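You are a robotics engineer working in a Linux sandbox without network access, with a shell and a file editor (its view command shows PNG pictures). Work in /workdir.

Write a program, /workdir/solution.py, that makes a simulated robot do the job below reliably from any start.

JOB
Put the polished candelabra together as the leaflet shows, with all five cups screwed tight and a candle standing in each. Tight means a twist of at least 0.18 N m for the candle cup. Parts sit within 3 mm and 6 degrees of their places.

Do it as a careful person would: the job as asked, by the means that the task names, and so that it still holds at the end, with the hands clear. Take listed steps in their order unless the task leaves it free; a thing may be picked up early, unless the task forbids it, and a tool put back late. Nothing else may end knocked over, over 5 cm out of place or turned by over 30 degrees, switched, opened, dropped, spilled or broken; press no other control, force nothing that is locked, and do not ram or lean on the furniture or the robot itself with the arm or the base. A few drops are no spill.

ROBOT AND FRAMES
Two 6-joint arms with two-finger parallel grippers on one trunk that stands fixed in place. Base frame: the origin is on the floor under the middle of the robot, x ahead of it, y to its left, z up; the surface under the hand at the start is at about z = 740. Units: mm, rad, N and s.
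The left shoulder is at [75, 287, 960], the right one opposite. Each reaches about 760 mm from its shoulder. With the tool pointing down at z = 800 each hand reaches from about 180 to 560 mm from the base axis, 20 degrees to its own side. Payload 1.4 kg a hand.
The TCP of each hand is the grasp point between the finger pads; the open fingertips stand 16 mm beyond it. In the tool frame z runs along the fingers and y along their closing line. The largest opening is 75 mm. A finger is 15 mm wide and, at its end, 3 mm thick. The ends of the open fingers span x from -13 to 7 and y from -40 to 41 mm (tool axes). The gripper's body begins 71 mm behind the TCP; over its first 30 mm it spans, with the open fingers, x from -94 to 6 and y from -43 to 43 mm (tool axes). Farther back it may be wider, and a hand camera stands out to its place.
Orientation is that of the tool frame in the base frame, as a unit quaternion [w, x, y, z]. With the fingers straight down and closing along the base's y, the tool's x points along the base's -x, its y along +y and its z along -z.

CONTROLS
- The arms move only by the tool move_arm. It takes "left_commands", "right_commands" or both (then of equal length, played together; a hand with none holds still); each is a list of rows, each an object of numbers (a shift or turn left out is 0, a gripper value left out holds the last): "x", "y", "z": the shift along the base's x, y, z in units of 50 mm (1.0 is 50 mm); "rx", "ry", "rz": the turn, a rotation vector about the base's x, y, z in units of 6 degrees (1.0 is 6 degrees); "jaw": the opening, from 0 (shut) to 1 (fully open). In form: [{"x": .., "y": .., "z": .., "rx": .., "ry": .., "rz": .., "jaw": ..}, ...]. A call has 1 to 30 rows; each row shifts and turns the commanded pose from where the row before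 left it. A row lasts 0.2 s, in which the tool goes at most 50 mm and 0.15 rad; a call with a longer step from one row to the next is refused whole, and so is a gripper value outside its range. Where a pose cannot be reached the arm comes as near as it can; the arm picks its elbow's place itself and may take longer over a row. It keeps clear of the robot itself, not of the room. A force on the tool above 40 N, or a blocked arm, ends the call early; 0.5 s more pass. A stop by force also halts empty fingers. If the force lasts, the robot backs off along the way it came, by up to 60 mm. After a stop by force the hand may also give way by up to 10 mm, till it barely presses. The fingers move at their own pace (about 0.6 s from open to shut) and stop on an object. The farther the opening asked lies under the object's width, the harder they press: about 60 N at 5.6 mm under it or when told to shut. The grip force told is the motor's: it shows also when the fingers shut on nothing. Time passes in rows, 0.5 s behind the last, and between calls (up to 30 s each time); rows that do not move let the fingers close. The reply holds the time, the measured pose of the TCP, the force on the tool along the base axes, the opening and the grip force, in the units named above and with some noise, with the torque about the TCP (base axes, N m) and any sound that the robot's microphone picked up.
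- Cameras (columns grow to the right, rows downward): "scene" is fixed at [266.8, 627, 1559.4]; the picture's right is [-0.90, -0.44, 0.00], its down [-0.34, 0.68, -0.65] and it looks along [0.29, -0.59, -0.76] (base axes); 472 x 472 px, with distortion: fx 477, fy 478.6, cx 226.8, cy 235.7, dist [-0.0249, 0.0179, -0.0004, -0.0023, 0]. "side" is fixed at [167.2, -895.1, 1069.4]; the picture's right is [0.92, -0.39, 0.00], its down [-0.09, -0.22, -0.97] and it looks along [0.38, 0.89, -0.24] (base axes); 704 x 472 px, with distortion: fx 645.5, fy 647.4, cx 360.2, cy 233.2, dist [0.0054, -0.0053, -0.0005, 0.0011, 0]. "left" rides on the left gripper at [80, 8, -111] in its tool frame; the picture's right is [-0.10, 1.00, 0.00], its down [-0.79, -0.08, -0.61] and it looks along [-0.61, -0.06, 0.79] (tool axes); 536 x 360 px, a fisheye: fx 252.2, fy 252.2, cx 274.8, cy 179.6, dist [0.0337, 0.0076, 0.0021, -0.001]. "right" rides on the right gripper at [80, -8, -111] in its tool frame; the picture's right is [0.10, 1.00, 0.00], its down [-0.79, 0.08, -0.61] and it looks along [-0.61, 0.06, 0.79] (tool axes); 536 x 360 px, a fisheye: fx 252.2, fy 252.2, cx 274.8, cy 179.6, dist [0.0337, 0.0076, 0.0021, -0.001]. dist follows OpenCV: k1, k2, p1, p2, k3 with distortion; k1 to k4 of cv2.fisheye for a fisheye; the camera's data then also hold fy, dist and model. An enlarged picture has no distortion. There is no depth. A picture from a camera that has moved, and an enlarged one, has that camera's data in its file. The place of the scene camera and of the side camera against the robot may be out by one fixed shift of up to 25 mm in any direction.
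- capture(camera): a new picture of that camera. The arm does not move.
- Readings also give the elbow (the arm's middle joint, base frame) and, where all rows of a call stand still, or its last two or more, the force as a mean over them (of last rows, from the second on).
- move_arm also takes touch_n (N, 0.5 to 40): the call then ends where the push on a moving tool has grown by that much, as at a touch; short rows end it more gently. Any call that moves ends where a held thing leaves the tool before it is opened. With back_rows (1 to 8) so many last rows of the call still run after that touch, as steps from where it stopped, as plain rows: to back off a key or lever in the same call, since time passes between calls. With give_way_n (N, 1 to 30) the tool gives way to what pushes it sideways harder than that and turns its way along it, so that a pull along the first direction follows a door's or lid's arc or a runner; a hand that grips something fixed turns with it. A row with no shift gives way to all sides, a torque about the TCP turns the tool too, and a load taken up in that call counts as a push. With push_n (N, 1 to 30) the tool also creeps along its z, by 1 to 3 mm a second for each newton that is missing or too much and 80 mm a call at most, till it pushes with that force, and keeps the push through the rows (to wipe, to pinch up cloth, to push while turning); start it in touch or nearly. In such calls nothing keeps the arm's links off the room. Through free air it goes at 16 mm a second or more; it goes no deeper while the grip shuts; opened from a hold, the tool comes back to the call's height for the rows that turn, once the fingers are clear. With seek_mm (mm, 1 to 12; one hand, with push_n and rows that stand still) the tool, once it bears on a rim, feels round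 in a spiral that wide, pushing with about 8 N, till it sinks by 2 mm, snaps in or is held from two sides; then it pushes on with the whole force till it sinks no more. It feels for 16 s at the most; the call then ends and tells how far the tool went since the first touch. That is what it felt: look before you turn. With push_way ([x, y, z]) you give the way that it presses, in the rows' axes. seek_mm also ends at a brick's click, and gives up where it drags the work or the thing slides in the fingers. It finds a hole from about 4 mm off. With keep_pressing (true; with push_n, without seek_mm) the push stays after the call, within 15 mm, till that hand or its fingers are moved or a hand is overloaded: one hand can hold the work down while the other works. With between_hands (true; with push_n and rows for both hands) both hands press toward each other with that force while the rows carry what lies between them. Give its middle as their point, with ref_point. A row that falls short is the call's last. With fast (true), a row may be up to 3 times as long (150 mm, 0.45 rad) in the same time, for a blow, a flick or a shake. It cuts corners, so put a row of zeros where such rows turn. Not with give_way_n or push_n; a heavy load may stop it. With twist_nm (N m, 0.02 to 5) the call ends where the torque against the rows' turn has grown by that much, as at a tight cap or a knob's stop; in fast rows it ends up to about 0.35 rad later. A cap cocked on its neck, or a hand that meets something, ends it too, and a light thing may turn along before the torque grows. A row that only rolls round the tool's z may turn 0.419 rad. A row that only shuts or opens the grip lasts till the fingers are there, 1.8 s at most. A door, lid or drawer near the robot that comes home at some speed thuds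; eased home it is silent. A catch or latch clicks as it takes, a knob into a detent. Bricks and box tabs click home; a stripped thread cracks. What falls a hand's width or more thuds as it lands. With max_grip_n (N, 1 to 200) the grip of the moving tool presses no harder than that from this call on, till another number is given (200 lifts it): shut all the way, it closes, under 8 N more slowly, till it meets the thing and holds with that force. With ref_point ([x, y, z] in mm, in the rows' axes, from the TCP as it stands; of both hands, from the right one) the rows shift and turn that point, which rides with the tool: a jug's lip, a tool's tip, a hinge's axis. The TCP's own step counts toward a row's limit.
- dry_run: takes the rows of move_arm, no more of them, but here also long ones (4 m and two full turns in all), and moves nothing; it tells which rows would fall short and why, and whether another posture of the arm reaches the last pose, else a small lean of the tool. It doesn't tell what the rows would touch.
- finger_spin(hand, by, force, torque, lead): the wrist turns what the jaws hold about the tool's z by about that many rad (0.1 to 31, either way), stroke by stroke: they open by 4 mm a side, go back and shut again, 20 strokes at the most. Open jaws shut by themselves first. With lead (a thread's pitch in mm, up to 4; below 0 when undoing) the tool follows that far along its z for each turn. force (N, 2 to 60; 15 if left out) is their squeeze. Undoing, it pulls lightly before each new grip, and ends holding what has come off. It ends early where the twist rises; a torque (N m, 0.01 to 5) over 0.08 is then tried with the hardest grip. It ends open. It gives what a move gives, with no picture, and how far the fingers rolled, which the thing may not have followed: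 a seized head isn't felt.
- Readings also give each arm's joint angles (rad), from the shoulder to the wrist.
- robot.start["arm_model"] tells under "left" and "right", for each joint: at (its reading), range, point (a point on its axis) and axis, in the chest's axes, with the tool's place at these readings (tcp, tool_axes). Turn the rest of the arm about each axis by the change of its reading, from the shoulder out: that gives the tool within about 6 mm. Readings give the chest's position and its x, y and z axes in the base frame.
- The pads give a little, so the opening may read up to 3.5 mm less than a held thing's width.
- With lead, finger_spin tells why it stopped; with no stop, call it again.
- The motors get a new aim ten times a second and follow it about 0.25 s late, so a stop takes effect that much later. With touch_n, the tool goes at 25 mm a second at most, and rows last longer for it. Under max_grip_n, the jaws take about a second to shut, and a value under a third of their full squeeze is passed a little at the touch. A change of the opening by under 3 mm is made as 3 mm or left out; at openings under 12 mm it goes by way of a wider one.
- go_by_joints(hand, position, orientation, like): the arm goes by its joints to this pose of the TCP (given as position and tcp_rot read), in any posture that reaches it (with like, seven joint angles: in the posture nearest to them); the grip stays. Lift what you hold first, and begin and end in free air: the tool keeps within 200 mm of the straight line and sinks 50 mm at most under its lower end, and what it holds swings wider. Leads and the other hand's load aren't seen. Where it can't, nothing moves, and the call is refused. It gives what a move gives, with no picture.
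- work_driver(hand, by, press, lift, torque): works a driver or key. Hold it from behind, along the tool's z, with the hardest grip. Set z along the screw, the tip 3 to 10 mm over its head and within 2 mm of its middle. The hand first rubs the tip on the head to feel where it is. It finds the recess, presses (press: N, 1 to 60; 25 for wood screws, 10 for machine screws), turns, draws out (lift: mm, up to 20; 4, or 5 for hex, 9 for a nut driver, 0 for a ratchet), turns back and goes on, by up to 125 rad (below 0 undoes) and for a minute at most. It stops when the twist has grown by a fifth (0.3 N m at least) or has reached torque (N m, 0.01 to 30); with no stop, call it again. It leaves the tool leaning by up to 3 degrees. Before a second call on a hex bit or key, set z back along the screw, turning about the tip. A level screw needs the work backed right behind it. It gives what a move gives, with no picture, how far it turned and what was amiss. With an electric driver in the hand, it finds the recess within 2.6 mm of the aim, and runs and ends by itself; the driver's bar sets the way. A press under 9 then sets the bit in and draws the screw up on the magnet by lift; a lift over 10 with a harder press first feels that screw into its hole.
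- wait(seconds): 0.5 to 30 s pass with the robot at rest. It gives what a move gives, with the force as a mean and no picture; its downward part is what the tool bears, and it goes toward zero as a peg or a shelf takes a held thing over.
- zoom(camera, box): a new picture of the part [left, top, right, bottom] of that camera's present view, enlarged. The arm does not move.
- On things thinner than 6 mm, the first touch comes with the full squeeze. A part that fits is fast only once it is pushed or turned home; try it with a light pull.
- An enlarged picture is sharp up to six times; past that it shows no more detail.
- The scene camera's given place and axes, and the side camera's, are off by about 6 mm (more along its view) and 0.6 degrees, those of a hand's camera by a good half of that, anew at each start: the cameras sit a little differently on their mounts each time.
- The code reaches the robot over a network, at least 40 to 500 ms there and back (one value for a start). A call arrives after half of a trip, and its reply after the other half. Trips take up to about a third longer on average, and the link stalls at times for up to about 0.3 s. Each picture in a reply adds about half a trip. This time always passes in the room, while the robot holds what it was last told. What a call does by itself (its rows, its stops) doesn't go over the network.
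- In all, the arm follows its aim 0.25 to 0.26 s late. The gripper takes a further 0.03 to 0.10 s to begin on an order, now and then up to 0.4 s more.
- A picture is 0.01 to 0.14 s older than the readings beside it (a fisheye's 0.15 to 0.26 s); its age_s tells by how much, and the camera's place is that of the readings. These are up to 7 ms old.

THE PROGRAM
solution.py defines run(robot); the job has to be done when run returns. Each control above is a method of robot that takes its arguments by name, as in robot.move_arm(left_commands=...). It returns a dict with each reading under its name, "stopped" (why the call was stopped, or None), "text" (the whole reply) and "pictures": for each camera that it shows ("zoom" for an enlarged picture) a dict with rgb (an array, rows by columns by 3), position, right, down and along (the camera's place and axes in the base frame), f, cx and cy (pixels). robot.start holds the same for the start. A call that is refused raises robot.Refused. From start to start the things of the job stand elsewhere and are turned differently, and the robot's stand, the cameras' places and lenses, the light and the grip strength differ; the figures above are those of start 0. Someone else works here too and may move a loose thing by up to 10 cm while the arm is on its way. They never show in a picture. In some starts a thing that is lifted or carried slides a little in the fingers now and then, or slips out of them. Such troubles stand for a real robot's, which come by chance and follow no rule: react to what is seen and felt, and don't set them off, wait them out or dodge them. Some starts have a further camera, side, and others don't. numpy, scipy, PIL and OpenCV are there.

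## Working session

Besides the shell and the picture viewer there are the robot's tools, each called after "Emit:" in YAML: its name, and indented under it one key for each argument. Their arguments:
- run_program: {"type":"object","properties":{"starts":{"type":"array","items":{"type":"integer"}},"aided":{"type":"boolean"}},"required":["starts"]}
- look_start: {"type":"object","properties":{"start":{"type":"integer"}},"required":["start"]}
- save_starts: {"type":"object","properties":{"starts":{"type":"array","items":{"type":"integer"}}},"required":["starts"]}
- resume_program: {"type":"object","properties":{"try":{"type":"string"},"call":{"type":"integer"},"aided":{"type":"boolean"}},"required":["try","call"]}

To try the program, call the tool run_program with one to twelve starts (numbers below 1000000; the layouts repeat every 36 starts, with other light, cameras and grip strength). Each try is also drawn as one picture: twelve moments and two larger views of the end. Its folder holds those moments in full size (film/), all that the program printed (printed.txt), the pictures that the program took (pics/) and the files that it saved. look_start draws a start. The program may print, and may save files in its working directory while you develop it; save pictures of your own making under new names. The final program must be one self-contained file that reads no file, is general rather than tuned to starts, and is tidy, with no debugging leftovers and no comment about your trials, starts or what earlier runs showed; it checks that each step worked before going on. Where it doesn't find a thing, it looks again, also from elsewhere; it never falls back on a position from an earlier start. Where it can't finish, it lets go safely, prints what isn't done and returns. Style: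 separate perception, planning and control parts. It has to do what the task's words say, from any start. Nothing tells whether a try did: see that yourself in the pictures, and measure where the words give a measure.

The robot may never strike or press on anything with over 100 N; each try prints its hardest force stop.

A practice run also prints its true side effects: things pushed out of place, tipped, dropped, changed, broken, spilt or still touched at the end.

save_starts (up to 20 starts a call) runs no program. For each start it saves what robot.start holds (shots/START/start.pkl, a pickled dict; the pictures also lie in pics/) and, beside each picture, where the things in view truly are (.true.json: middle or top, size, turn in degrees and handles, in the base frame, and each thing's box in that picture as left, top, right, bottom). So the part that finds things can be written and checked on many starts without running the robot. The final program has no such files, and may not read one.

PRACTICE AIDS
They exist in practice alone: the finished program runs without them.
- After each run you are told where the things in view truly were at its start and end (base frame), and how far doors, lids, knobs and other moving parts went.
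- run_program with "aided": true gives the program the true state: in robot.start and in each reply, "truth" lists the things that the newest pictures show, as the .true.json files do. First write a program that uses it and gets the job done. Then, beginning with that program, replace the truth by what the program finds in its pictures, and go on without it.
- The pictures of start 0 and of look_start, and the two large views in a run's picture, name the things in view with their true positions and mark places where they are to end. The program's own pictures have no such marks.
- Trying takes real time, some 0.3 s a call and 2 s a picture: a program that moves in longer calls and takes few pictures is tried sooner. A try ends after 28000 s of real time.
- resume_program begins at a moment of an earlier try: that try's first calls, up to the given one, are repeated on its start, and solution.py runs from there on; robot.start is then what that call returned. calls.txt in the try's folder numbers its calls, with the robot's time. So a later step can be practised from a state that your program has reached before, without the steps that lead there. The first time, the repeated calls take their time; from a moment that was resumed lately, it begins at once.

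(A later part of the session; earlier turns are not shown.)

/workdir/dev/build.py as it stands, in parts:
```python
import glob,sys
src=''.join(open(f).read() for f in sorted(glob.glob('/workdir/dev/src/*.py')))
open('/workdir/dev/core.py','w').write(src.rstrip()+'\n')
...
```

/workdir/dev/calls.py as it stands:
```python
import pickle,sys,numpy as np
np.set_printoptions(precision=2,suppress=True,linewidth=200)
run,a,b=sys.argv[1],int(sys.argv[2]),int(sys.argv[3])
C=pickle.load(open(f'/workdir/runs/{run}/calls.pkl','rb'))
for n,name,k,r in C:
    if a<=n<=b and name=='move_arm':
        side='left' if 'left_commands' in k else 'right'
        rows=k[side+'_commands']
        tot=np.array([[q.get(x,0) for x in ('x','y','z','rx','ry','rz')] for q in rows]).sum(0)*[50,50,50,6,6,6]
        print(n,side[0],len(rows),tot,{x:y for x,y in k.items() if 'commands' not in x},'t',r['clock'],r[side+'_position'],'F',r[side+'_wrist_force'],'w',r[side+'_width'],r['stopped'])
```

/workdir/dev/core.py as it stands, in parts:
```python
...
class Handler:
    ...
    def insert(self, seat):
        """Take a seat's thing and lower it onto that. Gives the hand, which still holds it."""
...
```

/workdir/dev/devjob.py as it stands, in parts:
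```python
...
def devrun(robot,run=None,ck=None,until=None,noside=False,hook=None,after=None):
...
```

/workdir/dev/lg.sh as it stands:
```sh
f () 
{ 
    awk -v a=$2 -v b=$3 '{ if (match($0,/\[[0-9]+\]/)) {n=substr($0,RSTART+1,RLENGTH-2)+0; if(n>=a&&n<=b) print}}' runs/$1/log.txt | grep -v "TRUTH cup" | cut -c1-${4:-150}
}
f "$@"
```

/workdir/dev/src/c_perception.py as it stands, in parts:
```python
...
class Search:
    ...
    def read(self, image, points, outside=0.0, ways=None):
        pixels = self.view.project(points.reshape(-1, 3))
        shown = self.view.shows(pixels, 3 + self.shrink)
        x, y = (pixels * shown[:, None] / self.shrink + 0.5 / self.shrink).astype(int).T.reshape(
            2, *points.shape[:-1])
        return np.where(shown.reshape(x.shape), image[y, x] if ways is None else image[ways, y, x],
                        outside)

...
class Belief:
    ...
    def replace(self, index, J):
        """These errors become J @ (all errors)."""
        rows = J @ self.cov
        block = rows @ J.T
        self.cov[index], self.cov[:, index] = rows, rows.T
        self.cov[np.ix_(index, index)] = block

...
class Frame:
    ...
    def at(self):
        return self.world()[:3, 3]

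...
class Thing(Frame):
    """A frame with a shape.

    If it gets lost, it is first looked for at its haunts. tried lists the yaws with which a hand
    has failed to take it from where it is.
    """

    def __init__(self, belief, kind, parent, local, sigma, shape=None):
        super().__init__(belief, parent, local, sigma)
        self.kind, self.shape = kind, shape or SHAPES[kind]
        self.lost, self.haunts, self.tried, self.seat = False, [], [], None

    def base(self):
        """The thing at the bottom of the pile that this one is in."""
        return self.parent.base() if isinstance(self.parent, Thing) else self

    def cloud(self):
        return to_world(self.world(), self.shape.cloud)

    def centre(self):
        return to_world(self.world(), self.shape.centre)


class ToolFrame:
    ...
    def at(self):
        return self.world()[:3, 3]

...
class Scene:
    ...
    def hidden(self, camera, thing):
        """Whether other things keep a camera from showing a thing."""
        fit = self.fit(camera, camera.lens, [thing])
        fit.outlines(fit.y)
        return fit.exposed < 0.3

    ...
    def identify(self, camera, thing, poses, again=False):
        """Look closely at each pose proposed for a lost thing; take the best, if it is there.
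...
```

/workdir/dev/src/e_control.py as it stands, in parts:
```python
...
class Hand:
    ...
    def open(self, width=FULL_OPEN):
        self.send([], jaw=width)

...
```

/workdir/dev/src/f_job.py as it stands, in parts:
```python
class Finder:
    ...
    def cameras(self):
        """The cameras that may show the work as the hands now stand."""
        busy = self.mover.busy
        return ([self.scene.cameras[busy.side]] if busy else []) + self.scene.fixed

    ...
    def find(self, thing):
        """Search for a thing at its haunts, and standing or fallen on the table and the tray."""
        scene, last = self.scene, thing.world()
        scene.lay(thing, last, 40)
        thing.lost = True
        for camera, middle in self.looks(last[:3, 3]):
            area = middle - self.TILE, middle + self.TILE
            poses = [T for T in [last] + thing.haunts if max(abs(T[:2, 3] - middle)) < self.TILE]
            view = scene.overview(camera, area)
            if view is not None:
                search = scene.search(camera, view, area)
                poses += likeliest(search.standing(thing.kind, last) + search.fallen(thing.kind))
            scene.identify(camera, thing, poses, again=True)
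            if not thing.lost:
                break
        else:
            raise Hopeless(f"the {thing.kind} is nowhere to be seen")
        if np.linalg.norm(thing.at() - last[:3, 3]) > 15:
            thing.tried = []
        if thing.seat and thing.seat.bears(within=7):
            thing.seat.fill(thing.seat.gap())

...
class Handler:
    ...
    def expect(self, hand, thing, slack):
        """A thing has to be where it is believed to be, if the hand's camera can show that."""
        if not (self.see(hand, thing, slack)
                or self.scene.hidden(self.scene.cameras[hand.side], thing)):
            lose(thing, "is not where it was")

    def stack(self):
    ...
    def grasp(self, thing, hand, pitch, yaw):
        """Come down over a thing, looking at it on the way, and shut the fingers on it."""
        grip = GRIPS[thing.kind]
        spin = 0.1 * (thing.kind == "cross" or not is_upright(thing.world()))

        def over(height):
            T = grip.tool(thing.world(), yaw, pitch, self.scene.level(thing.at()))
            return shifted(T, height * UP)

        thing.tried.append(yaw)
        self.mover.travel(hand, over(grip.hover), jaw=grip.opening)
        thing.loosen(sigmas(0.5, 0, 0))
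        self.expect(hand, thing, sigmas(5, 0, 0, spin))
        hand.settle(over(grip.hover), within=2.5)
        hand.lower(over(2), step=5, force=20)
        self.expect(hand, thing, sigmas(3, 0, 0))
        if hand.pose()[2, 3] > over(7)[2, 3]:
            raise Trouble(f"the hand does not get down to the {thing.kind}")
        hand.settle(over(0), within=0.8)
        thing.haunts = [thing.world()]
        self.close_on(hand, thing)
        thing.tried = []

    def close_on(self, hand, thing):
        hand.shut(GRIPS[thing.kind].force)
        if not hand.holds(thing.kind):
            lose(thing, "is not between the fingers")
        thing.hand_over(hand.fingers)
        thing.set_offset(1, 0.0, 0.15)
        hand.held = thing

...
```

```bash
cd /workdir && bash dev/lg.sh 027_start112 405 476 230 | head -60; ls runs/027_start112/film
```

```text
   [406] right cup f=1220 score 0.78 n=376 chi=0.6 d=[ 0.  -0.   0.2] [ 0.1  0.2 -0. ]
  [406] took cup right pitch 15/15 w 27.5 in hand [ 4.66 -0.04 30.12] axis [0.01 0.   1.  ]
  [407] INJECT cup from [ 480.65 -147.76  793.  ] rise 43
  [409] TROUBLE Trouble('the cup has slipped out of the fingers')
  [411] FIND cup [ 481.85 -146.93  750.  ]
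   [416] identify cup by right: False [([482.0, -147.0, 750.0], 1), ([483.0, -147.0, 750.0], 1), ([628.0, -213.0, 763.0], 0), ([594.0, -225.0, 763.0], 0)] [0.02, 0.04, 0.02, 0.02, 0.08, 0.08, 0.1, 0.1] -> 
   [419] identify cup by scene: False [([482.0, -147.0, 750.0], 1), ([483.0, -147.0, 750.0], 1)] [0.05, 0.07, 0.05, 0.05] -> 
   [422] identify cup by side: False [([482.0, -147.0, 750.0], 1), ([483.0, -147.0, 750.0], 1)] [0.0, 0.0, 0.0, 0.0] -> 
   [428] identify cup by right: False [([482.0, -147.0, 750.0], 1), ([483.0, -147.0, 750.0], 1), ([629.0, -219.0, 763.0], 0), ([593.0, -219.0, 763.0], 0)] [0.02, 0.03, 0.03, 0.03, 0.1, 0.1, 0.13, 0.13] -> 
   [432] identify cup by right: False [([482.0, -147.0, 750.0], 1), ([483.0, -147.0, 750.0], 1)] [0.02, 0.03, 0.03, 0.03] -> 
   [440] identify cup by right: False [([482.0, -147.0, 750.0], 1), ([483.0, -147.0, 750.0], 1), ([425.0, -297.0, 763.0], 0), ([407.0, -266.0, 763.0], 0), ([632.0, -216.0, 763.0], 0), ([596.0, -216.0, 763.0], 0)] [0.02, 0.03, 0.03
   [444] identify cup by scene: False [([482.0, -147.0, 750.0], 1), ([483.0, -147.0, 750.0], 1)] [0.05, 0.06, 0.05, 0.05] -> 
   [447] identify cup by side: False [([482.0, -147.0, 750.0], 1), ([483.0, -147.0, 750.0], 1)] [0.0, 0.0, 0.0, 0.0] -> 
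   [452] identify cup by scene: False [([482.0, -147.0, 750.0], 1), ([483.0, -147.0, 750.0], 1), ([591.0, -92.0, 763.0], 0), ([615.0, -119.0, 763.0], 0)] [0.04, 0.06, 0.05, 0.05, 0.09, 0.09, 0.03, 0.03] -> 
   [455] identify cup by side: False [([482.0, -147.0, 750.0], 1), ([483.0, -147.0, 750.0], 1)] [0.0, 0.0, 0.0, 0.0] -> 
   [458] identify cup by scene: False [([482.0, -147.0, 750.0], 1), ([483.0, -147.0, 750.0], 1)] [0.05, 0.06, 0.06, 0.06] -> 
   [461] identify cup by side: False [([482.0, -147.0, 750.0], 1), ([483.0, -147.0, 750.0], 1)] [0.0, 0.0, 0.0, 0.0] -> 
   [464] identify cup by scene: False [([441.0, -252.0, 763.0], 0), ([409.0, -235.0, 763.0], 0)] [0.16, 0.16, 0.35, 0.35] -> 
   [472] scene cup f=3032 score 0.59 n=221 chi=2.6 d=[ 2.3 -1.   0.3] [12.8 -6.9  2.5]
   [472] identify cup by scene: True [([450.0, -455.0, 753.0], 0), ([468.0, -423.0, 753.0], 0), ([516.0, -448.0, 753.0], 0), ([522.0, -484.0, 753.0], 0)] [0.47, 0.47, 0.59, 0.59, 0.1, 0.1, 0.06, 0.06, 0.59, 0.6] -> (array([ 469.71
  [472] FOUND cup [ 469.71 -424.24  752.83] [-0.45 -0.87 -0.18] 
  [472] RESCUE cup [ 469.71 -424.24  752.83] [-0.45 -0.87 -0.18]
   [474] right MISS cup f=1109 score 0.09 n=501 chi=2.2 d=[1.6 3.6 3.7] [-0.2 -0.2  4.6]
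  [474] TROUBLE Trouble('the cup is not where it was')
  [476] FIND cup [ 469.71 -424.24  752.83]
00_0s.png
01_61s.png
02_94s.png
03_139s.png
04_210s.png
05_297s.png
06_366s.png
07_506s.png
08_702s.png
09_868s.png
10_1019s.png
11_1184s.png
```

View /workdir/runs/027_start112/film.png

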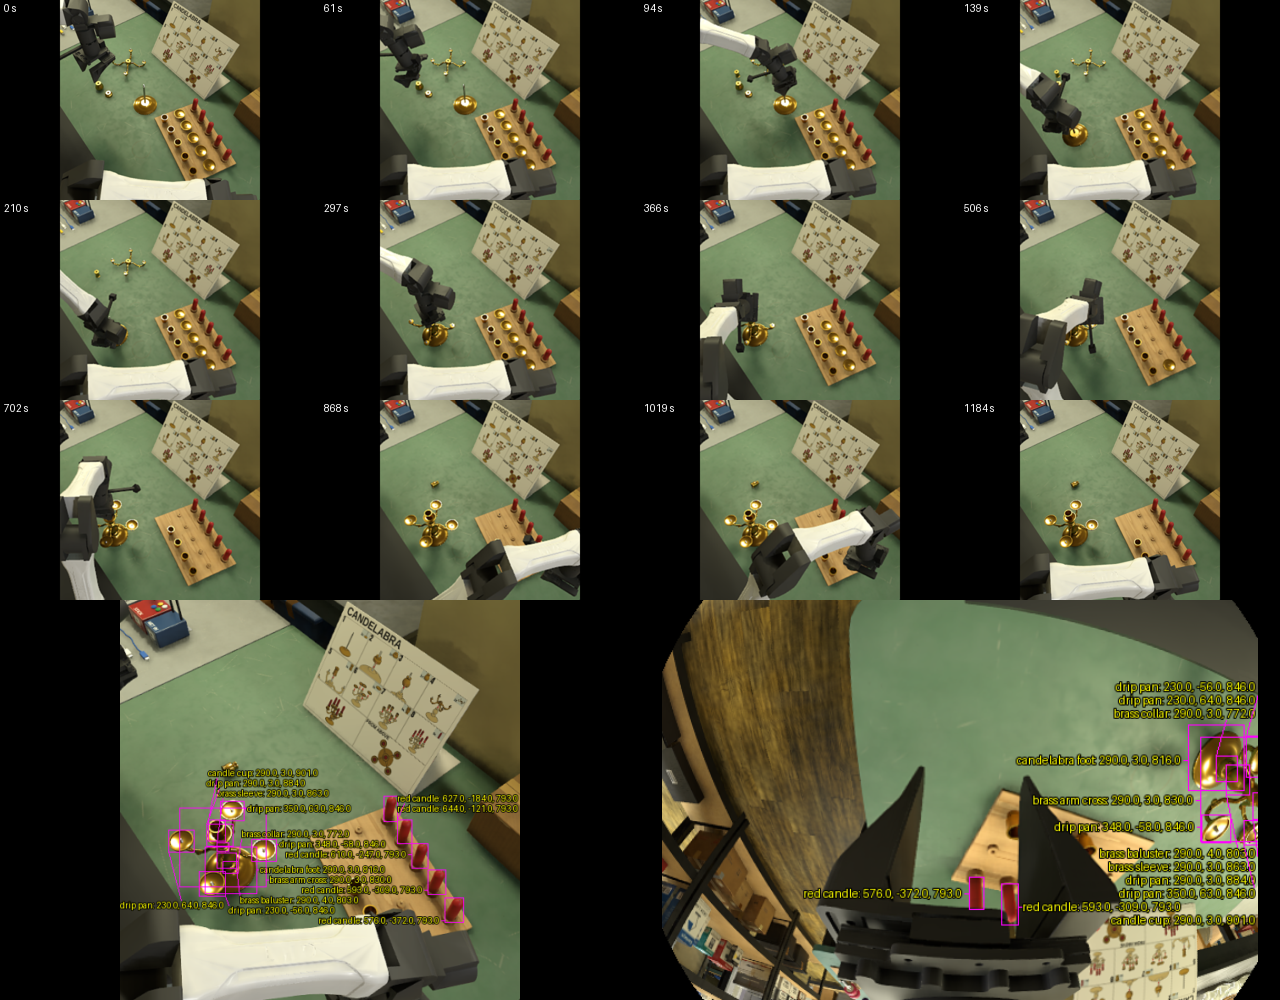

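```bash
cd /workdir && ls runs/027_start112/ov | awk -F_ '$1>=464 && $1<=474' | head -30; ls runs/027_start112/ov | awk -F_ '$1>=730 && $1<=736' | head; python3 - <<'E'
import glob,cv2,numpy as np
fs=[f for f in sorted(glob.glob('/workdir/runs/027_start112/ov/*')) if int(f.split('/')[-1][:4]) in (472,734) and ('0.59' in f or '0.6' in f or 'cup' in f)]
ims=[cv2.resize(cv2.imread(f),(300,300)) for f in fs[:8]]
while len(ims)%4: ims.append(np.zeros((300,300,3),np.uint8))
cv2.imwrite('/tmp/ov.png',np.vstack([np.hstack(ims[i:i+4]) for i in range(0,len(ims),4)])); print([f.split('/')[-1] for f in fs])
E
```

```text
0464_0254_id_0.16.jpg
0464_0255_id_0.16.jpg
0464_0256_id_0.35.jpg
0464_0257_id_0.35.jpg
0472_0258_cup.jpg
0472_0259_id_0.47.jpg
0472_0260_id_0.47.jpg
0472_0261_id_0.59.jpg
0472_0262_id_0.59.jpg
0472_0263_id_0.10.jpg
0472_0264_id_0.10.jpg
0472_0265_id_0.06.jpg
0472_0266_id_0.06.jpg
0472_0267_id_0.59.jpg
0472_0268_id_0.60.jpg
0474_0269_cup.jpg
0734_0607_cup.jpg
0734_0608_id_0.00.jpg
0734_0609_id_0.00.jpg
0734_0610_id_0.52.jpg
0734_0611_id_0.52.jpg
0734_0612_id_0.46.jpg
0734_0613_id_0.46.jpg
0734_0614_id_0.69.jpg
0734_0615_id_0.69.jpg
0734_0616_id_0.41.jpg
['0472_0258_cup.jpg', '0472_0261_id_0.59.jpg', '0472_0262_id_0.59.jpg', '0472_0267_id_0.59.jpg', '0472_0268_id_0.60.jpg', '0734_0607_cup.jpg', '0734_0614_id_0.69.jpg', '0734_0615_id_0.69.jpg', '0734_0618_id_0.69.jpg', '0734_0619_id_0.65.jpg']
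```

View /tmp/ov.png

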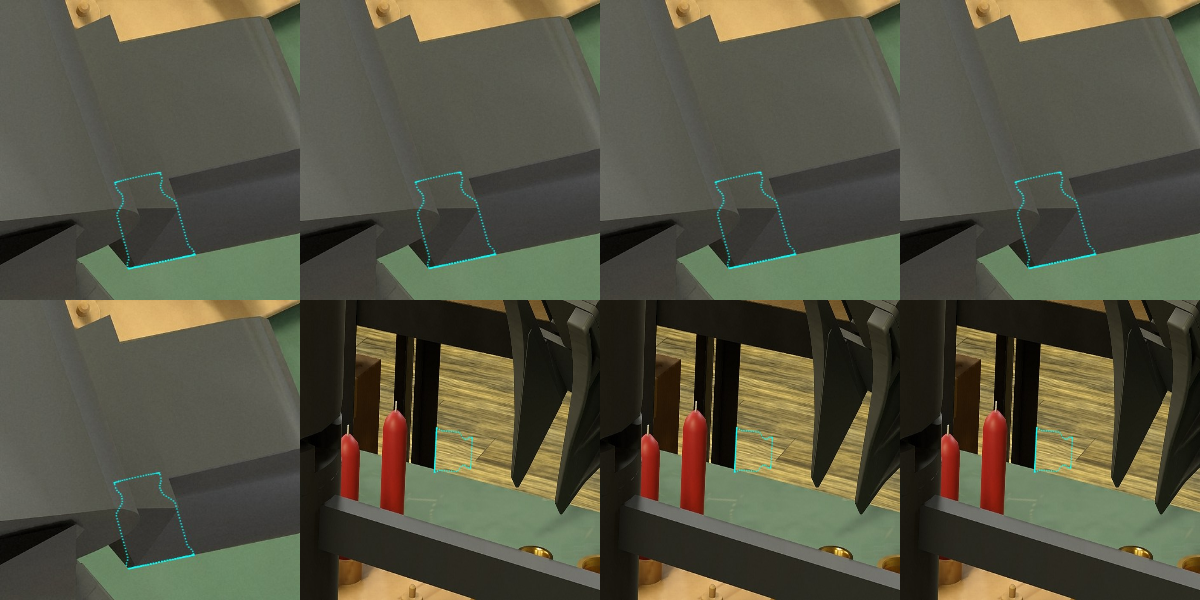

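```bash
cd /workdir && python3 - <<'E'
def sub(f,a,b):
    p='/workdir/dev/src/'+f; s=open(p).read(); assert s.count(a)==1,(f,a,s.count(a)); open(p,'w').write(s.replace(a,b))
sub('c_perception.py','''    If it gets lost, it is first looked for at its haunts. tried lists the yaws with which a hand
    has failed to take it from where it is.
''','''    If it gets lost, it is first looked for at its haunts. tried lists the yaws with which a hand
    has failed to take it from where it is, and blanks the places where a hand has not found it.
''')
sub('c_perception.py','''        self.lost, self.haunts, self.tried, self.seat = False, [], [], None
''','''        self.lost, self.seat = False, None
        self.haunts, self.tried, self.blanks = [], [], []
''')
sub('f_job.py','''            scene.identify(camera, thing, poses, again=True)
            if not thing.lost:
''','''            scene.identify(camera, thing, poses, again=True)
            if sum(np.linalg.norm(thing.at() - blank) < 20 for blank in thing.blanks) > 1:
                thing.lost = True
            if not thing.lost:
''')
sub('f_job.py','''                or self.scene.hidden(self.scene.cameras[hand.side], thing)):
''','''                or self.scene.hidden(self.scene.cameras[hand.side], thing)):
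            thing.blanks.append(thing.at().copy())
''')
sub('f_job.py','''        self.close_on(hand, thing)
        thing.tried = []
''','''        self.close_on(hand, thing)
        thing.tried, thing.blanks = [], []
''')
E
python3 dev/build.py; python3 - <<'E'
import glob,re,collections
st=collections.defaultdict(list)
for f in sorted(glob.glob('/workdir/runs/02[4567]_start*/log.txt')):
    step=None;c=0
    for l in list(open(f))+['STEP end']:
        if l.startswith('STEP'):
            if step and ins: st[step].append(c)
            step=re.sub(r' \d of 5','',l[5:].strip()); c=0; ins=False
        if 'does not go down' in l: c+=1
        if 'inserted' in l: ins=True
for k,v in st.items(): print(k,len(v),dict(sorted(collections.Counter(v).items())))
E
grep -h -B8 "cross does not go down" runs/027_start117/log.txt runs/027_start76/log.txt | grep "aligned\|STOPPED\|TROUBLE" | cut -c1-200
```

```text
the collar 25 {0: 20, 1: 4, 2: 1}
the baluster 25 {0: 20, 1: 4, 2: 1}
the cross 25 {0: 17, 1: 4, 2: 2, 3: 2}
the sleeve 25 {0: 21, 1: 3, 3: 1}
pan 125 {0: 125}
cup 112 {0: 110, 1: 1, 4: 1}
candle 96 {0: 95, 1: 1}
checking candle 4 {0: 4}
  [219] aligned [0.52 0.28 2.97] doubt [0.14 0.28 0.32] in hand [ 5.83 -0.14 41.06]
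   [220] STOPPED: stopped in row 12 (left hand): the force on the tool changed by as much as was asked; the commanded pose now lies on the row's line, as far along as the tool got
   [222] STOPPED: stopped in row 5 (left hand): the force on the tool changed by as much as was asked; the commanded pose now lies on the row's line, as far along as the tool got
  [223] TROUBLE Trouble('the cross does not go down')
  [240] aligned [-0.01  0.13  3.26] doubt [0.12 0.27 0.33] in hand [ 5.8  -0.15 41.05]
   [241] STOPPED: stopped in row 11 (left hand): the force on the tool changed by as much as was asked; the commanded pose now lies on the row's line, as far along as the tool got
   [243] STOPPED: stopped in row 4 (left hand): the force on the tool changed by as much as was asked; the commanded pose now lies on the row's line, as far along as the tool got
  [244] TROUBLE Trouble('the cross does not go down')
  [267] aligned [-0.4  -0.03  2.7 ] doubt [0.12 0.27 0.34] in hand [ 5.79 -0.15 41.06]
   [268] STOPPED: stopped in row 12 (left hand): the force on the tool changed by as much as was asked; the commanded pose now lies on the row's line, as far along as the tool got
   [270] STOPPED: stopped in row 5 (left hand): the force on the tool changed by as much as was asked; the commanded pose now lies on the row's line, as far along as the tool got
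  [271] TROUBLE Trouble('the cross does not go down')
  [185] aligned [-0.22 -0.16  2.71] doubt [0.13 0.28 0.31] in hand [ 5.43  0.   42.14]
   [186] STOPPED: stopped in row 12 (left hand): the force on the tool changed by as much as was asked; the commanded pose now lies on the row's line, as far along as the tool got
   [188] STOPPED: stopped in row 4 (left hand): the force on the tool changed by as much as was asked; the commanded pose now lies on the row's line, as far along as the tool got
  [189] TROUBLE Trouble('the cross does not go down')
  [216] aligned [-0.75  0.87  2.73] doubt [0.44 0.48 0.39] in hand [ 5.43  0.   42.14]
   [217] STOPPED: stopped in row 12 (left hand): the force on the tool changed by as much as was asked; the commanded pose now lies on the row's line, as far along as the tool got
   [219] STOPPED: stopped in row 5 (left hand): the force on the tool changed by as much as was asked; the commanded pose now lies on the row's line, as far along as the tool got
  [220] TROUBLE Trouble('the cross does not go down')
```

```bash
cd /workdir && grep -c "cup does not go down" runs/02[4567]_start*/log.txt | grep -v ":0"; grep -h -B9 "cup does not go down" runs/02[4567]_start*/log.txt | grep "aligned\|STOPPED\|TROUBLE\|took" | cut -c1-130; bash dev/lg.sh 027_start114 190 232 170 | head -30; grep -h -B6 "hand does not get down" runs/027_start76/log.txt | cut -c1-170
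```

```text
runs/024_start44/log.txt:1
runs/026_start80/log.txt:4
  [409] aligned [0.57 0.16 3.93] doubt [0.16 0.19 0.24] in hand [ 3.99 -0.01 30.2 ]
   [410] STOPPED: stopped in row 7 (right hand): the force on the tool changed by as much as was asked; the commanded pose now lie
   [412] STOPPED: stopped in row 5 (right hand): the force on the tool changed by as much as was asked; the commanded pose now lie
  [413] TROUBLE Trouble('the cup does not go down')
  [598] aligned [ 258.14 -224.21   18.76] doubt [0.27 0.22 0.3 ] in hand [ 4.42 -0.08 31.19]
  [599] TROUBLE Trouble('the cup does not go down')
  [627] aligned [ 257.98 -224.16   18.99] doubt [0.2  0.15 0.23] in hand [ 4.42 -0.08 31.19]
  [628] TROUBLE Trouble('the cup does not go down')
  [656] aligned [ 258.08 -223.92   18.97] doubt [0.18 0.15 0.21] in hand [ 4.41 -0.07 31.2 ]
  [657] TROUBLE Trouble('the cup does not go down')
  [685] aligned [ 257.72 -223.96   19.03] doubt [0.17 0.15 0.2 ] in hand [ 4.43 -0.07 31.17]
  [686] TROUBLE Trouble('the cup does not go down')
   [191] left sleeve f=1266 score 0.68 n=381 chi=1.9 d=[ 0.1  0.8 -0.4] [ 0.   0.1 -0. ]
   [195] left sleeve f=1238 score 0.69 n=269 chi=1.3 d=[ 0.6 -0.1  0.3] [0.  0.1 0. ]
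  [195] took sleeve left pitch 0/0 w 21.7 in hand [-0.2   0.04 24.6 ] axis [ 0. -0.  1.]
   [196] STOPPED: stopped in row 6 (left hand): the held thing left the tool
  [197] TROUBLE Trouble('the sleeve has slipped out of the fingers')
   [198] TRUTH sleeve tilted [337.0, 147.0, 751.0] 90 23.0
  [199] FIND sleeve [313.55 247.85 740.  ]
   [205] left sleeve f=1412 score 0.82 n=277 chi=0.8 d=[ 2.5 -1.4 -1.5] [-0.3 -0.1  3.1]
   [205] identify sleeve by left: True [([314.0, 248.0, 740.0], 1), ([314.0, 248.0, 740.0], 1), ([335.0, 149.0, 740.0], 1), ([340.0, 133.0, 752.0], 0), ([329.0, 165.0, 75
  [205] FOUND sleeve [342.64 131.53 750.55] [-0.39  0.92 -0.01] 
  [205] RESCUE sleeve [342.64 131.53 750.55] [-0.39  0.92 -0.01]
   [207] left sleeve f=1224 score 0.67 n=355 chi=2.5 d=[-2.2  2.2  0.6] [ 0.2  0.2 -0.1]
   [209] left sleeve f=1566 score 0.58 n=279 chi=2.3 d=[-0.2 -1.   0.2] [ 0.2  0.1 -0. ]
   [212] left sleeve f=1566 score 0.60 n=254 chi=0.9 d=[ 0.2 -0.3 -0. ] [0.3 0.  0.1]
  [212] took sleeve left pitch 50/-39 w 22.4 in hand [-9.83  0.08 23.94] axis [-0.39  0.92  0.01]
  [212] set down sleeve [372.21 191.05 741.73] [-0.13 -0.06  0.99]
   [214] left sleeve f=1566 score 0.61 n=255 chi=1.0 d=[ 0.1 -0.  -0.3] [ 0.  -0.2 -0.1]
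   [219] left sleeve f=1533 score 0.82 n=199 chi=2.1 d=[2.2 1.4 0.4] [-0.2 -0.4 -0. ]
   [221] left sleeve f=1531 score 0.72 n=371 chi=0.9 d=[ 0.1 -0.5  0.1] [ 0.1 -0.1 -0. ]
   [223] left sleeve f=1293 score 0.66 n=381 chi=2.2 d=[-0.   0.6 -0.5] [ 0.1  0.  -0. ]
   [227] left sleeve f=1208 score 0.69 n=273 chi=0.3 d=[ 0.1 -0.1 -0. ] [ 0.1  0.  -0. ]
  [227] took sleeve left pitch 0/0 w 21.6 in hand [ 1.82 -0.03 23.52] axis [ 0. -0.  1.]
   [229] left sleeve f=1251 score 0.70 n=273 chi=0.8 d=[-0.1  0.1  0.2] [-0.1 -0.  -0. ]
   [230] left foot+3 f=472 score 0.61 n=733 chi=2.4 d=[ 1.1  0.7 -0.1] [ 0.1 -0.1  0. ]
   [232] scene sleeve+4 f=3000 score 0.71 rest 0.71/586 n=647 chi=2.1 d=[-0.1  0.6  0.5] [-0.2 -0.  -0. ]
   [54] identify foot by left: False [([491.0, 47.0, 740.0], 1)] [0.02, 0.04] -> 
   [57] scene foot f=2685 score 0.76 n=612 chi=0.5 d=[-1.9 -0.6  0.2] [-0. -0. -0.]
   [57] identify foot by scene: True [([491.0, 47.0, 740.0], 1), ([422.0, 32.0, 740.0], 1)] [0.05, 0.08, 0.76, 0.77, 0.76] -> (array([420.66,  31.06, 740.  ]), array([-0.
  [57] FOUND foot [420.66  31.06 740.  ] [-0.  0.  1.] 
   [59] left foot f=638 score 0.77 n=500 chi=1.7 d=[1.7 1.3 0.9] [ 0.  -0.1 -0. ]
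   [62] left foot f=392 score 0.74 n=520 chi=1.7 d=[-0.5  0.2 -0.5] [-0.   0.2 -0. ]
  [62] TROUBLE Trouble('the hand does not get down to the foot')
--
   [867] right foot+17 f=564 score 0.76 n=1194 chi=1.2 d=[-0.2  0.4  0.2] [0. 0. 0.]
  [867] confirmed candle [ 0.08 -0.06 -0.08] cross yaw -46 foot [289.03  -0.16]
== checkpoint candle3 after call 867 clock 1637.1
STEP candle 4 of 5
   [869] right candle f=964 score 0.92 n=246 chi=2.1 d=[-1.2 -0.7  0.7] [-0.1  0.1 -0. ]
   [872] right candle f=780 score 0.86 n=222 chi=2.9 d=[-0.2  1.4 -0.1] [0. 0. 0.]
  [872] TROUBLE Trouble('the hand does not get down to the candle')
```

```bash
cd /workdir && bash dev/lg.sh 026_start80 560 600 210 | grep -v "score" | head -20; python3 dev/calls.py 026_start80 570 580 | cut -c1-260 | head -20; python3 dev/calls.py 027_start76 868 873 | cut -c1-260; python3 dev/calls.py 027_start76 58 63 | cut -c1-260
```

```text
  [569] gripped cup z 740.0 [ 4.42  0.   30.95]
  [571] took cup right pitch 15/15 w 26.6 in hand [ 4.56 -0.09 31.  ] axis [0. 0. 1.]
   [572] move_arm: right hand out of reach, approached as far as the arm can: row 13 (row 13: the arm would meet the robot's body; short by 10.0 mm and 0.035 rad)
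   [575] move_arm: right hand out of reach, approached as far as the arm can: row 1 (row 1: the arm would meet the robot's body; short by 3.0 mm and 0.0 rad)
   [576] move_arm: right hand out of reach, approached as far as the arm can: row 1 (row 1: the arm would meet the robot's body; short by 10.0 mm and 0.017 rad)
   [580] move_arm: right hand out of reach, approached as far as the arm can: row 1 (row 1: the arm would meet the robot's body; short by 12.0 mm and 0.035 rad)
   [581] move_arm: right hand out of reach, approached as far as the arm can: row 1 (row 1: the arm would meet the robot's body; short by 12.0 mm and 0.035 rad)
   [582] move_arm: right hand out of reach, approached as far as the arm can: row 1 (row 1: the arm would meet the robot's body; short by 12.0 mm and 0.035 rad)
   [584] move_arm: right hand out of reach, approached as far as the arm can: row 1 (row 1: the arm would meet the robot's body; short by 12.0 mm and 0.035 rad)
   [585] move_arm: right hand out of reach, approached as far as the arm can: row 1 (row 1: the arm would meet the robot's body; short by 12.0 mm and 0.035 rad)
   [586] move_arm: right hand out of reach, approached as far as the arm can: row 1 (row 1: the arm would meet the robot's body; short by 12.0 mm and 0.035 rad)
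   [588] move_arm: right hand out of reach, approached as far as the arm can: row 1 (row 1: the arm would meet the robot's body; short by 11.0 mm and 0.035 rad)
   [589] move_arm: right hand out of reach, approached as far as the arm can: row 1 (row 1: the arm would meet the robot's body; short by 12.0 mm and 0.035 rad)
   [590] move_arm: right hand out of reach, approached as far as the arm can: row 1 (row 1: the arm would meet the robot's body; short by 12.0 mm and 0.035 rad)
   [592] move_arm: right hand out of reach, approached as far as the arm can: row 1 (row 1: the arm would meet the robot's body; short by 12.0 mm and 0.035 rad)
   [593] move_arm: right hand out of reach, approached as far as the arm can: row 1 (row 1: the arm would meet the robot's body; short by 12.0 mm and 0.035 rad)
   [594] move_arm: right hand out of reach, approached as far as the arm can: row 1 (row 1: the arm would meet the robot's body; short by 12.0 mm and 0.035 rad)
   [596] move_arm: right hand out of reach, approached as far as the arm can: row 1 (row 1: the arm would meet the robot's body; short by 12.0 mm and 0.035 rad)
   [597] move_arm: right hand out of reach, approached as far as the arm can: row 1 (row 1: the arm would meet the robot's body; short by 12.0 mm and 0.035 rad)
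   [598] move_arm: right hand out of reach, approached as far as the arm can: row 1 (row 1: the arm would meet the robot's body; short by 12.0 mm and 0.035 rad)
570 r 6 [ 0.44  0.68 15.02  0.    0.    0.11] {} t 986.0 [361.9, -433.5, 788.4] F [0.6, -0.4, -2.7] w 26.6 None
572 r 28 [-144.02  502.57  123.05    2.4     0.48   87.55] {} t 990.2 [245.2, -277.4, 910.2] F [1.5, 1.0, 0.1] w 26.6 None
575 r 30 [-22.4  287.2  -10.55   1.06   0.79  43.06] {} t 992.0 [245.1, -277.0, 910.2] F [2.1, -0.6, -0.8] w 26.6 None
576 r 9 [-4.64 59.42 -2.18  0.22  0.16  8.91] {} t 992.8 [244.9, -277.1, 910.4] F [1.4, -0.3, -0.7] w 26.6 None
580 r 14 [-27.2  346.61 -13.47   1.28   0.99  52.01] {} t 995.0 [244.8, -277.1, 910.4] F [1.3, -0.9, 0.3] w 26.6 None
868 r 20 [ 249.09 -242.43  -99.12   -0.6     0.51  -40.79] {} t 1643.2 [587.8, -306.2, 868.4] F [-2.0, 0.6, 0.6] w 36.7 None
870 r 3 [-1.54 -3.33 -1.99 -0.24 -0.33 -0.49] {} t 1645.0 [584.3, -310.0, 863.0] F [6.0, 0.8, 0.0] w 36.7 None
871 r 13 [  2.01   0.56 -44.72   0.32  -0.61   0.1 ] {'touch_n': 20} t 1648.3 [587.2, -309.9, 823.4] F [-4.0, 0.3, 0.5] w 36.7 None
873 r 3 [0. 0. 0. 0. 0. 0.] {} t 1650.2 [588.2, -309.6, 823.5] F [-4.2, -0.2, 0.6] w 46.7 None
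58 l 8 [-68.06 -16.32   0.06  -0.4   -0.26  -6.25] {} t 93.2 [413.0, 35.8, 915.5] F [3.0, -2.0, 0.3] w 36.0 None
60 l 3 [ 4.85  4.21  2.41 -0.32 -0.15  0.76] {} t 95.1 [417.6, 40.7, 916.5] F [0.0, -0.8, -0.5] w 36.0 None
61 l 17 [ -1.58  -3.53 -61.7   -0.08  -0.06  -0.51] {'touch_n': 20} t 99.2 [417.5, 38.1, 859.7] F [-0.9, -0.3, 1.5] w 36.0 None
63 l 3 [0. 0. 0. 0. 0. 0.] {} t 101.1 [417.6, 38.4, 859.3] F [-1.2, 0.7, 0.7] w 46.0 None
```

```bash
cd /workdir && sed -n 1,6p runs/027_start74/calls.txt | cut -c1-400; ls runs/027_start74/pics | head -8; ls runs/027_start74/pics | wc -l; grep -h "move_arm: " runs/02[4567]_start*/log.txt | sed 's/.*move_arm: //' | sed 's/[0-9.]\+/N/g' | cut -c1-110 | sort | uniq -c | sort -rn | head -20; df -h /workdir | tail -1; du -sh runs
```

```text
1 0.1 s zoom
2 3.7 s move_arm
3 3.8 s capture
4 7.0 s zoom
5 11.4 s move_arm
6 11.5 s capture
000_left.json
000_left.png
000_right.json
000_right.png
000_scene.json
000_scene.png
000_side.json
000_side.png
592
     83 right hand out of reach, approached as far as the arm can: row N (row N: the arm would meet the robot's body; 
     11 right hand out of reach, approached as far as the arm can: row N (row N: the arm can't take that pose from thi
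      5 heard: thud
      3 left hand out of reach, approached as far as the arm can: row N (row N: the arm can't take that pose from this
      2 left hand out of reach, approached as far as the arm can: row N (row N: joint N at its end (N is at the should
/dev/vda        252G   12G   70G  14% /
9.8G	runs
```

View /workdir/start0/pics/000_scene.png

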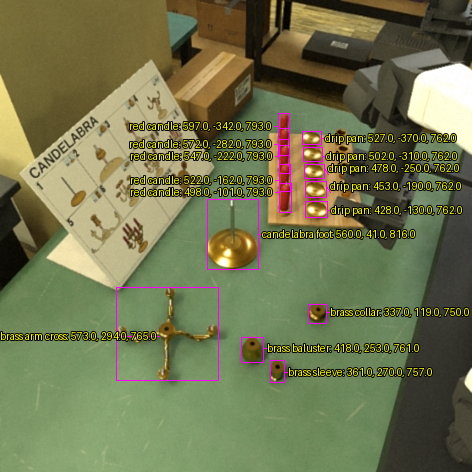

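```bash
cd /workdir && grep -H "can't take that pose\|at its end\|heard" runs/02[4567]_start*/log.txt | sed 's/runs.//; s/.log.txt//; s/out of reach, approached as far as the arm can//' | cut -c1-220; cat > solution.py <<'E'
import sys; sys.path.insert(0,'/workdir/dev')
from devjob import *
def run(robot):
    devrun(robot)
E
```

```text
024_start45:   [58] move_arm: left hand : row 1 (row 1: the arm can't take that pose from this posture; short by 0.0 mm and 0.07 rad)
024_start45:   [120] move_arm: left hand : row 7 (row 7: joint 4 at its end (1 is at the shoulder); short by 5.0 mm and 0.0 rad)
024_start45:   [551] move_arm: right hand : row 1 (row 1: the arm can't take that pose from this posture; short by 0.0 mm and 0.052 rad)
024_start49:   [151] move_arm: left hand : row 9 (row 9: joint 4 at its end (1 is at the shoulder); short by 5.0 mm and 0.052 rad)
024_start50:   [427] move_arm: right hand : row 1 (row 1: the arm can't take that pose from this posture; short by 0.0 mm and 0.052 rad)
024_start50:   [492] move_arm: right hand : row 1 (row 1: the arm can't take that pose from this posture; short by 0.0 mm and 0.052 rad)
024_start50:   [629] move_arm: right hand : row 1 (row 1: the arm can't take that pose from this posture; short by 0.0 mm and 0.052 rad)
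024_start51:   [164] move_arm: heard: thud
025_start52:   [657] move_arm: right hand : row 1 (row 1: the arm can't take that pose from this posture; short by 0.0 mm and 0.052 rad)
025_start52:   [739] move_arm: right hand : row 1 (row 1: the arm can't take that pose from this posture; short by 0.0 mm and 0.052 rad)
025_start73:   [472] move_arm: right hand : row 1 (row 1: the arm can't take that pose from this posture; short by 0.0 mm and 0.052 rad)
025_start73:   [535] move_arm: right hand : row 1 (row 1: the arm can't take that pose from this posture; short by 0.0 mm and 0.052 rad)
025_start73:   [599] move_arm: right hand : row 1 (row 1: the arm can't take that pose from this posture; short by 0.0 mm and 0.052 rad)
025_start75:   [230] move_arm: heard: thud
026_start78:   [720] move_arm: heard: thud
026_start78:   [799] move_arm: heard: thud
026_start80:   [696] move_arm: heard: thud
026_start81:   [58] move_arm: left hand : row 1 (row 1: the arm can't take that pose from this posture; short by 0.0 mm and 0.07 rad)
027_start114:   [698] move_arm: right hand : row 1 (row 1: the arm can't take that pose from this posture; short by 0.0 mm and 0.052 rad)
027_start117:   [78] move_arm: left hand : row 1 (row 1: the arm can't take that pose from this posture; short by 0.0 mm and 0.07 rad)
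027_start117:   [711] move_arm: right hand : row 1 (row 1: the arm can't take that pose from this posture; short by 0.0 mm and 0.052 rad)
```

```bash
cd /workdir && bash dev/lg.sh 024_start51 158 170 170 | head -14; echo; bash dev/lg.sh 025_start75 224 236 170 | head -14; python3 dev/calls.py 024_start51 161 166 | cut -c1-200;  python3 dev/calls.py 025_start75 227 232 | cut -c1-200
```

```text
   [159] left sleeve f=1316 score 0.71 n=379 chi=0.5 d=[ 0.   0.1 -0.1] [ 0.   0.1 -0. ]
   [163] left sleeve f=1263 score 0.75 n=273 chi=0.5 d=[ 0.1 -0.1 -0.1] [ 0.1  0.1 -0. ]
  [163] took sleeve left pitch 0/0 w 22.0 in hand [ 1.04 -0.06 23.58] axis [ 0. -0.  1.]
   [164] STOPPED: stopped in row 10 (left hand): the held thing left the tool
   [164] move_arm: heard: thud
  [165] TROUBLE Trouble('the sleeve has slipped out of the fingers')
  [167] FIND sleeve [354.46 176.01 740.  ]

   [229] right pan f=1136 score 0.81 n=714 chi=1.4 d=[0.1 0.3 0.6] [-0.2 -0.3  0. ]
  [229] took pan right pitch 20/20 w 48.3 in hand [ 0.29  0.05 15.5 ] axis [-0.  0.  1.]
   [230] STOPPED: stopped in row 9 (right hand): the held thing left the tool
   [230] move_arm: heard: thud
  [231] TROUBLE Trouble('the pan has slipped out of the fingers')
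  [233] FIND pan [ 474.8  -180.88  750.  ]
161 l 3 [0. 0. 0. 0. 0. 0.] {'max_grip_n': 20} t 254.3 [376.6, 232.8, 764.4] F [-3.3, 1.1, 1.1] w 22.0 None
162 l 6 [ 0.07  0.06 15.03 -0.   -0.   -0.  ] {} t 256.0 [376.2, 232.8, 777.1] F [0.1, -0.6, -3.1] w 22.0 None
164 l 19 [ -90.26 -243.83  163.1     1.54    1.42   16.94] {} t 258.8 [353.9, 174.4, 937.7] F [0.3, 0.5, -0.8] w 10.5 stopped in row 10 (left hand): the held thing left the tool; the commanded pose is
165 l 2 [0. 0. 0. 0. 0. 0.] {} t 259.7 [353.7, 174.2, 937.5] F [1.4, 0.1, -0.2] w 0.0 None
166 l 3 [0. 0. 0. 0. 0. 0.] {} t 261.1 [353.7, 174.2, 937.5] F [-0.5, 0.0, 0.5] w 40.0 None
227 r 3 [0. 0. 0. 0. 0. 0.] {'max_grip_n': 15} t 379.3 [526.3, -230.2, 778.1] F [4.9, -0.1, 0.6] w 48.3 None
228 r 6 [ 0.17 -0.8  15.99 -0.   -0.01 -0.09] {} t 381.1 [525.2, -230.8, 791.2] F [-0.6, -0.1, -3.0] w 48.3 None
230 r 25 [-303.7   281.98  105.34    1.3     1.15   36.07] {} t 385.8 [479.8, -183.7, 933.3] F [-2.3, -0.2, -0.2] w 25.3 stopped in row 9 (right hand): the held thing left the tool; the commanded pose
231 r 2 [0. 0. 0. 0. 0. 0.] {} t 386.8 [479.8, -183.4, 933.4] F [0.1, -0.1, -0.7] w 10.4 None
232 r 3 [0. 0. 0. 0. 0. 0.] {} t 388.7 [479.8, -183.4, 933.4] F [-0.5, -0.4, 0.8] w 39.8 None
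```

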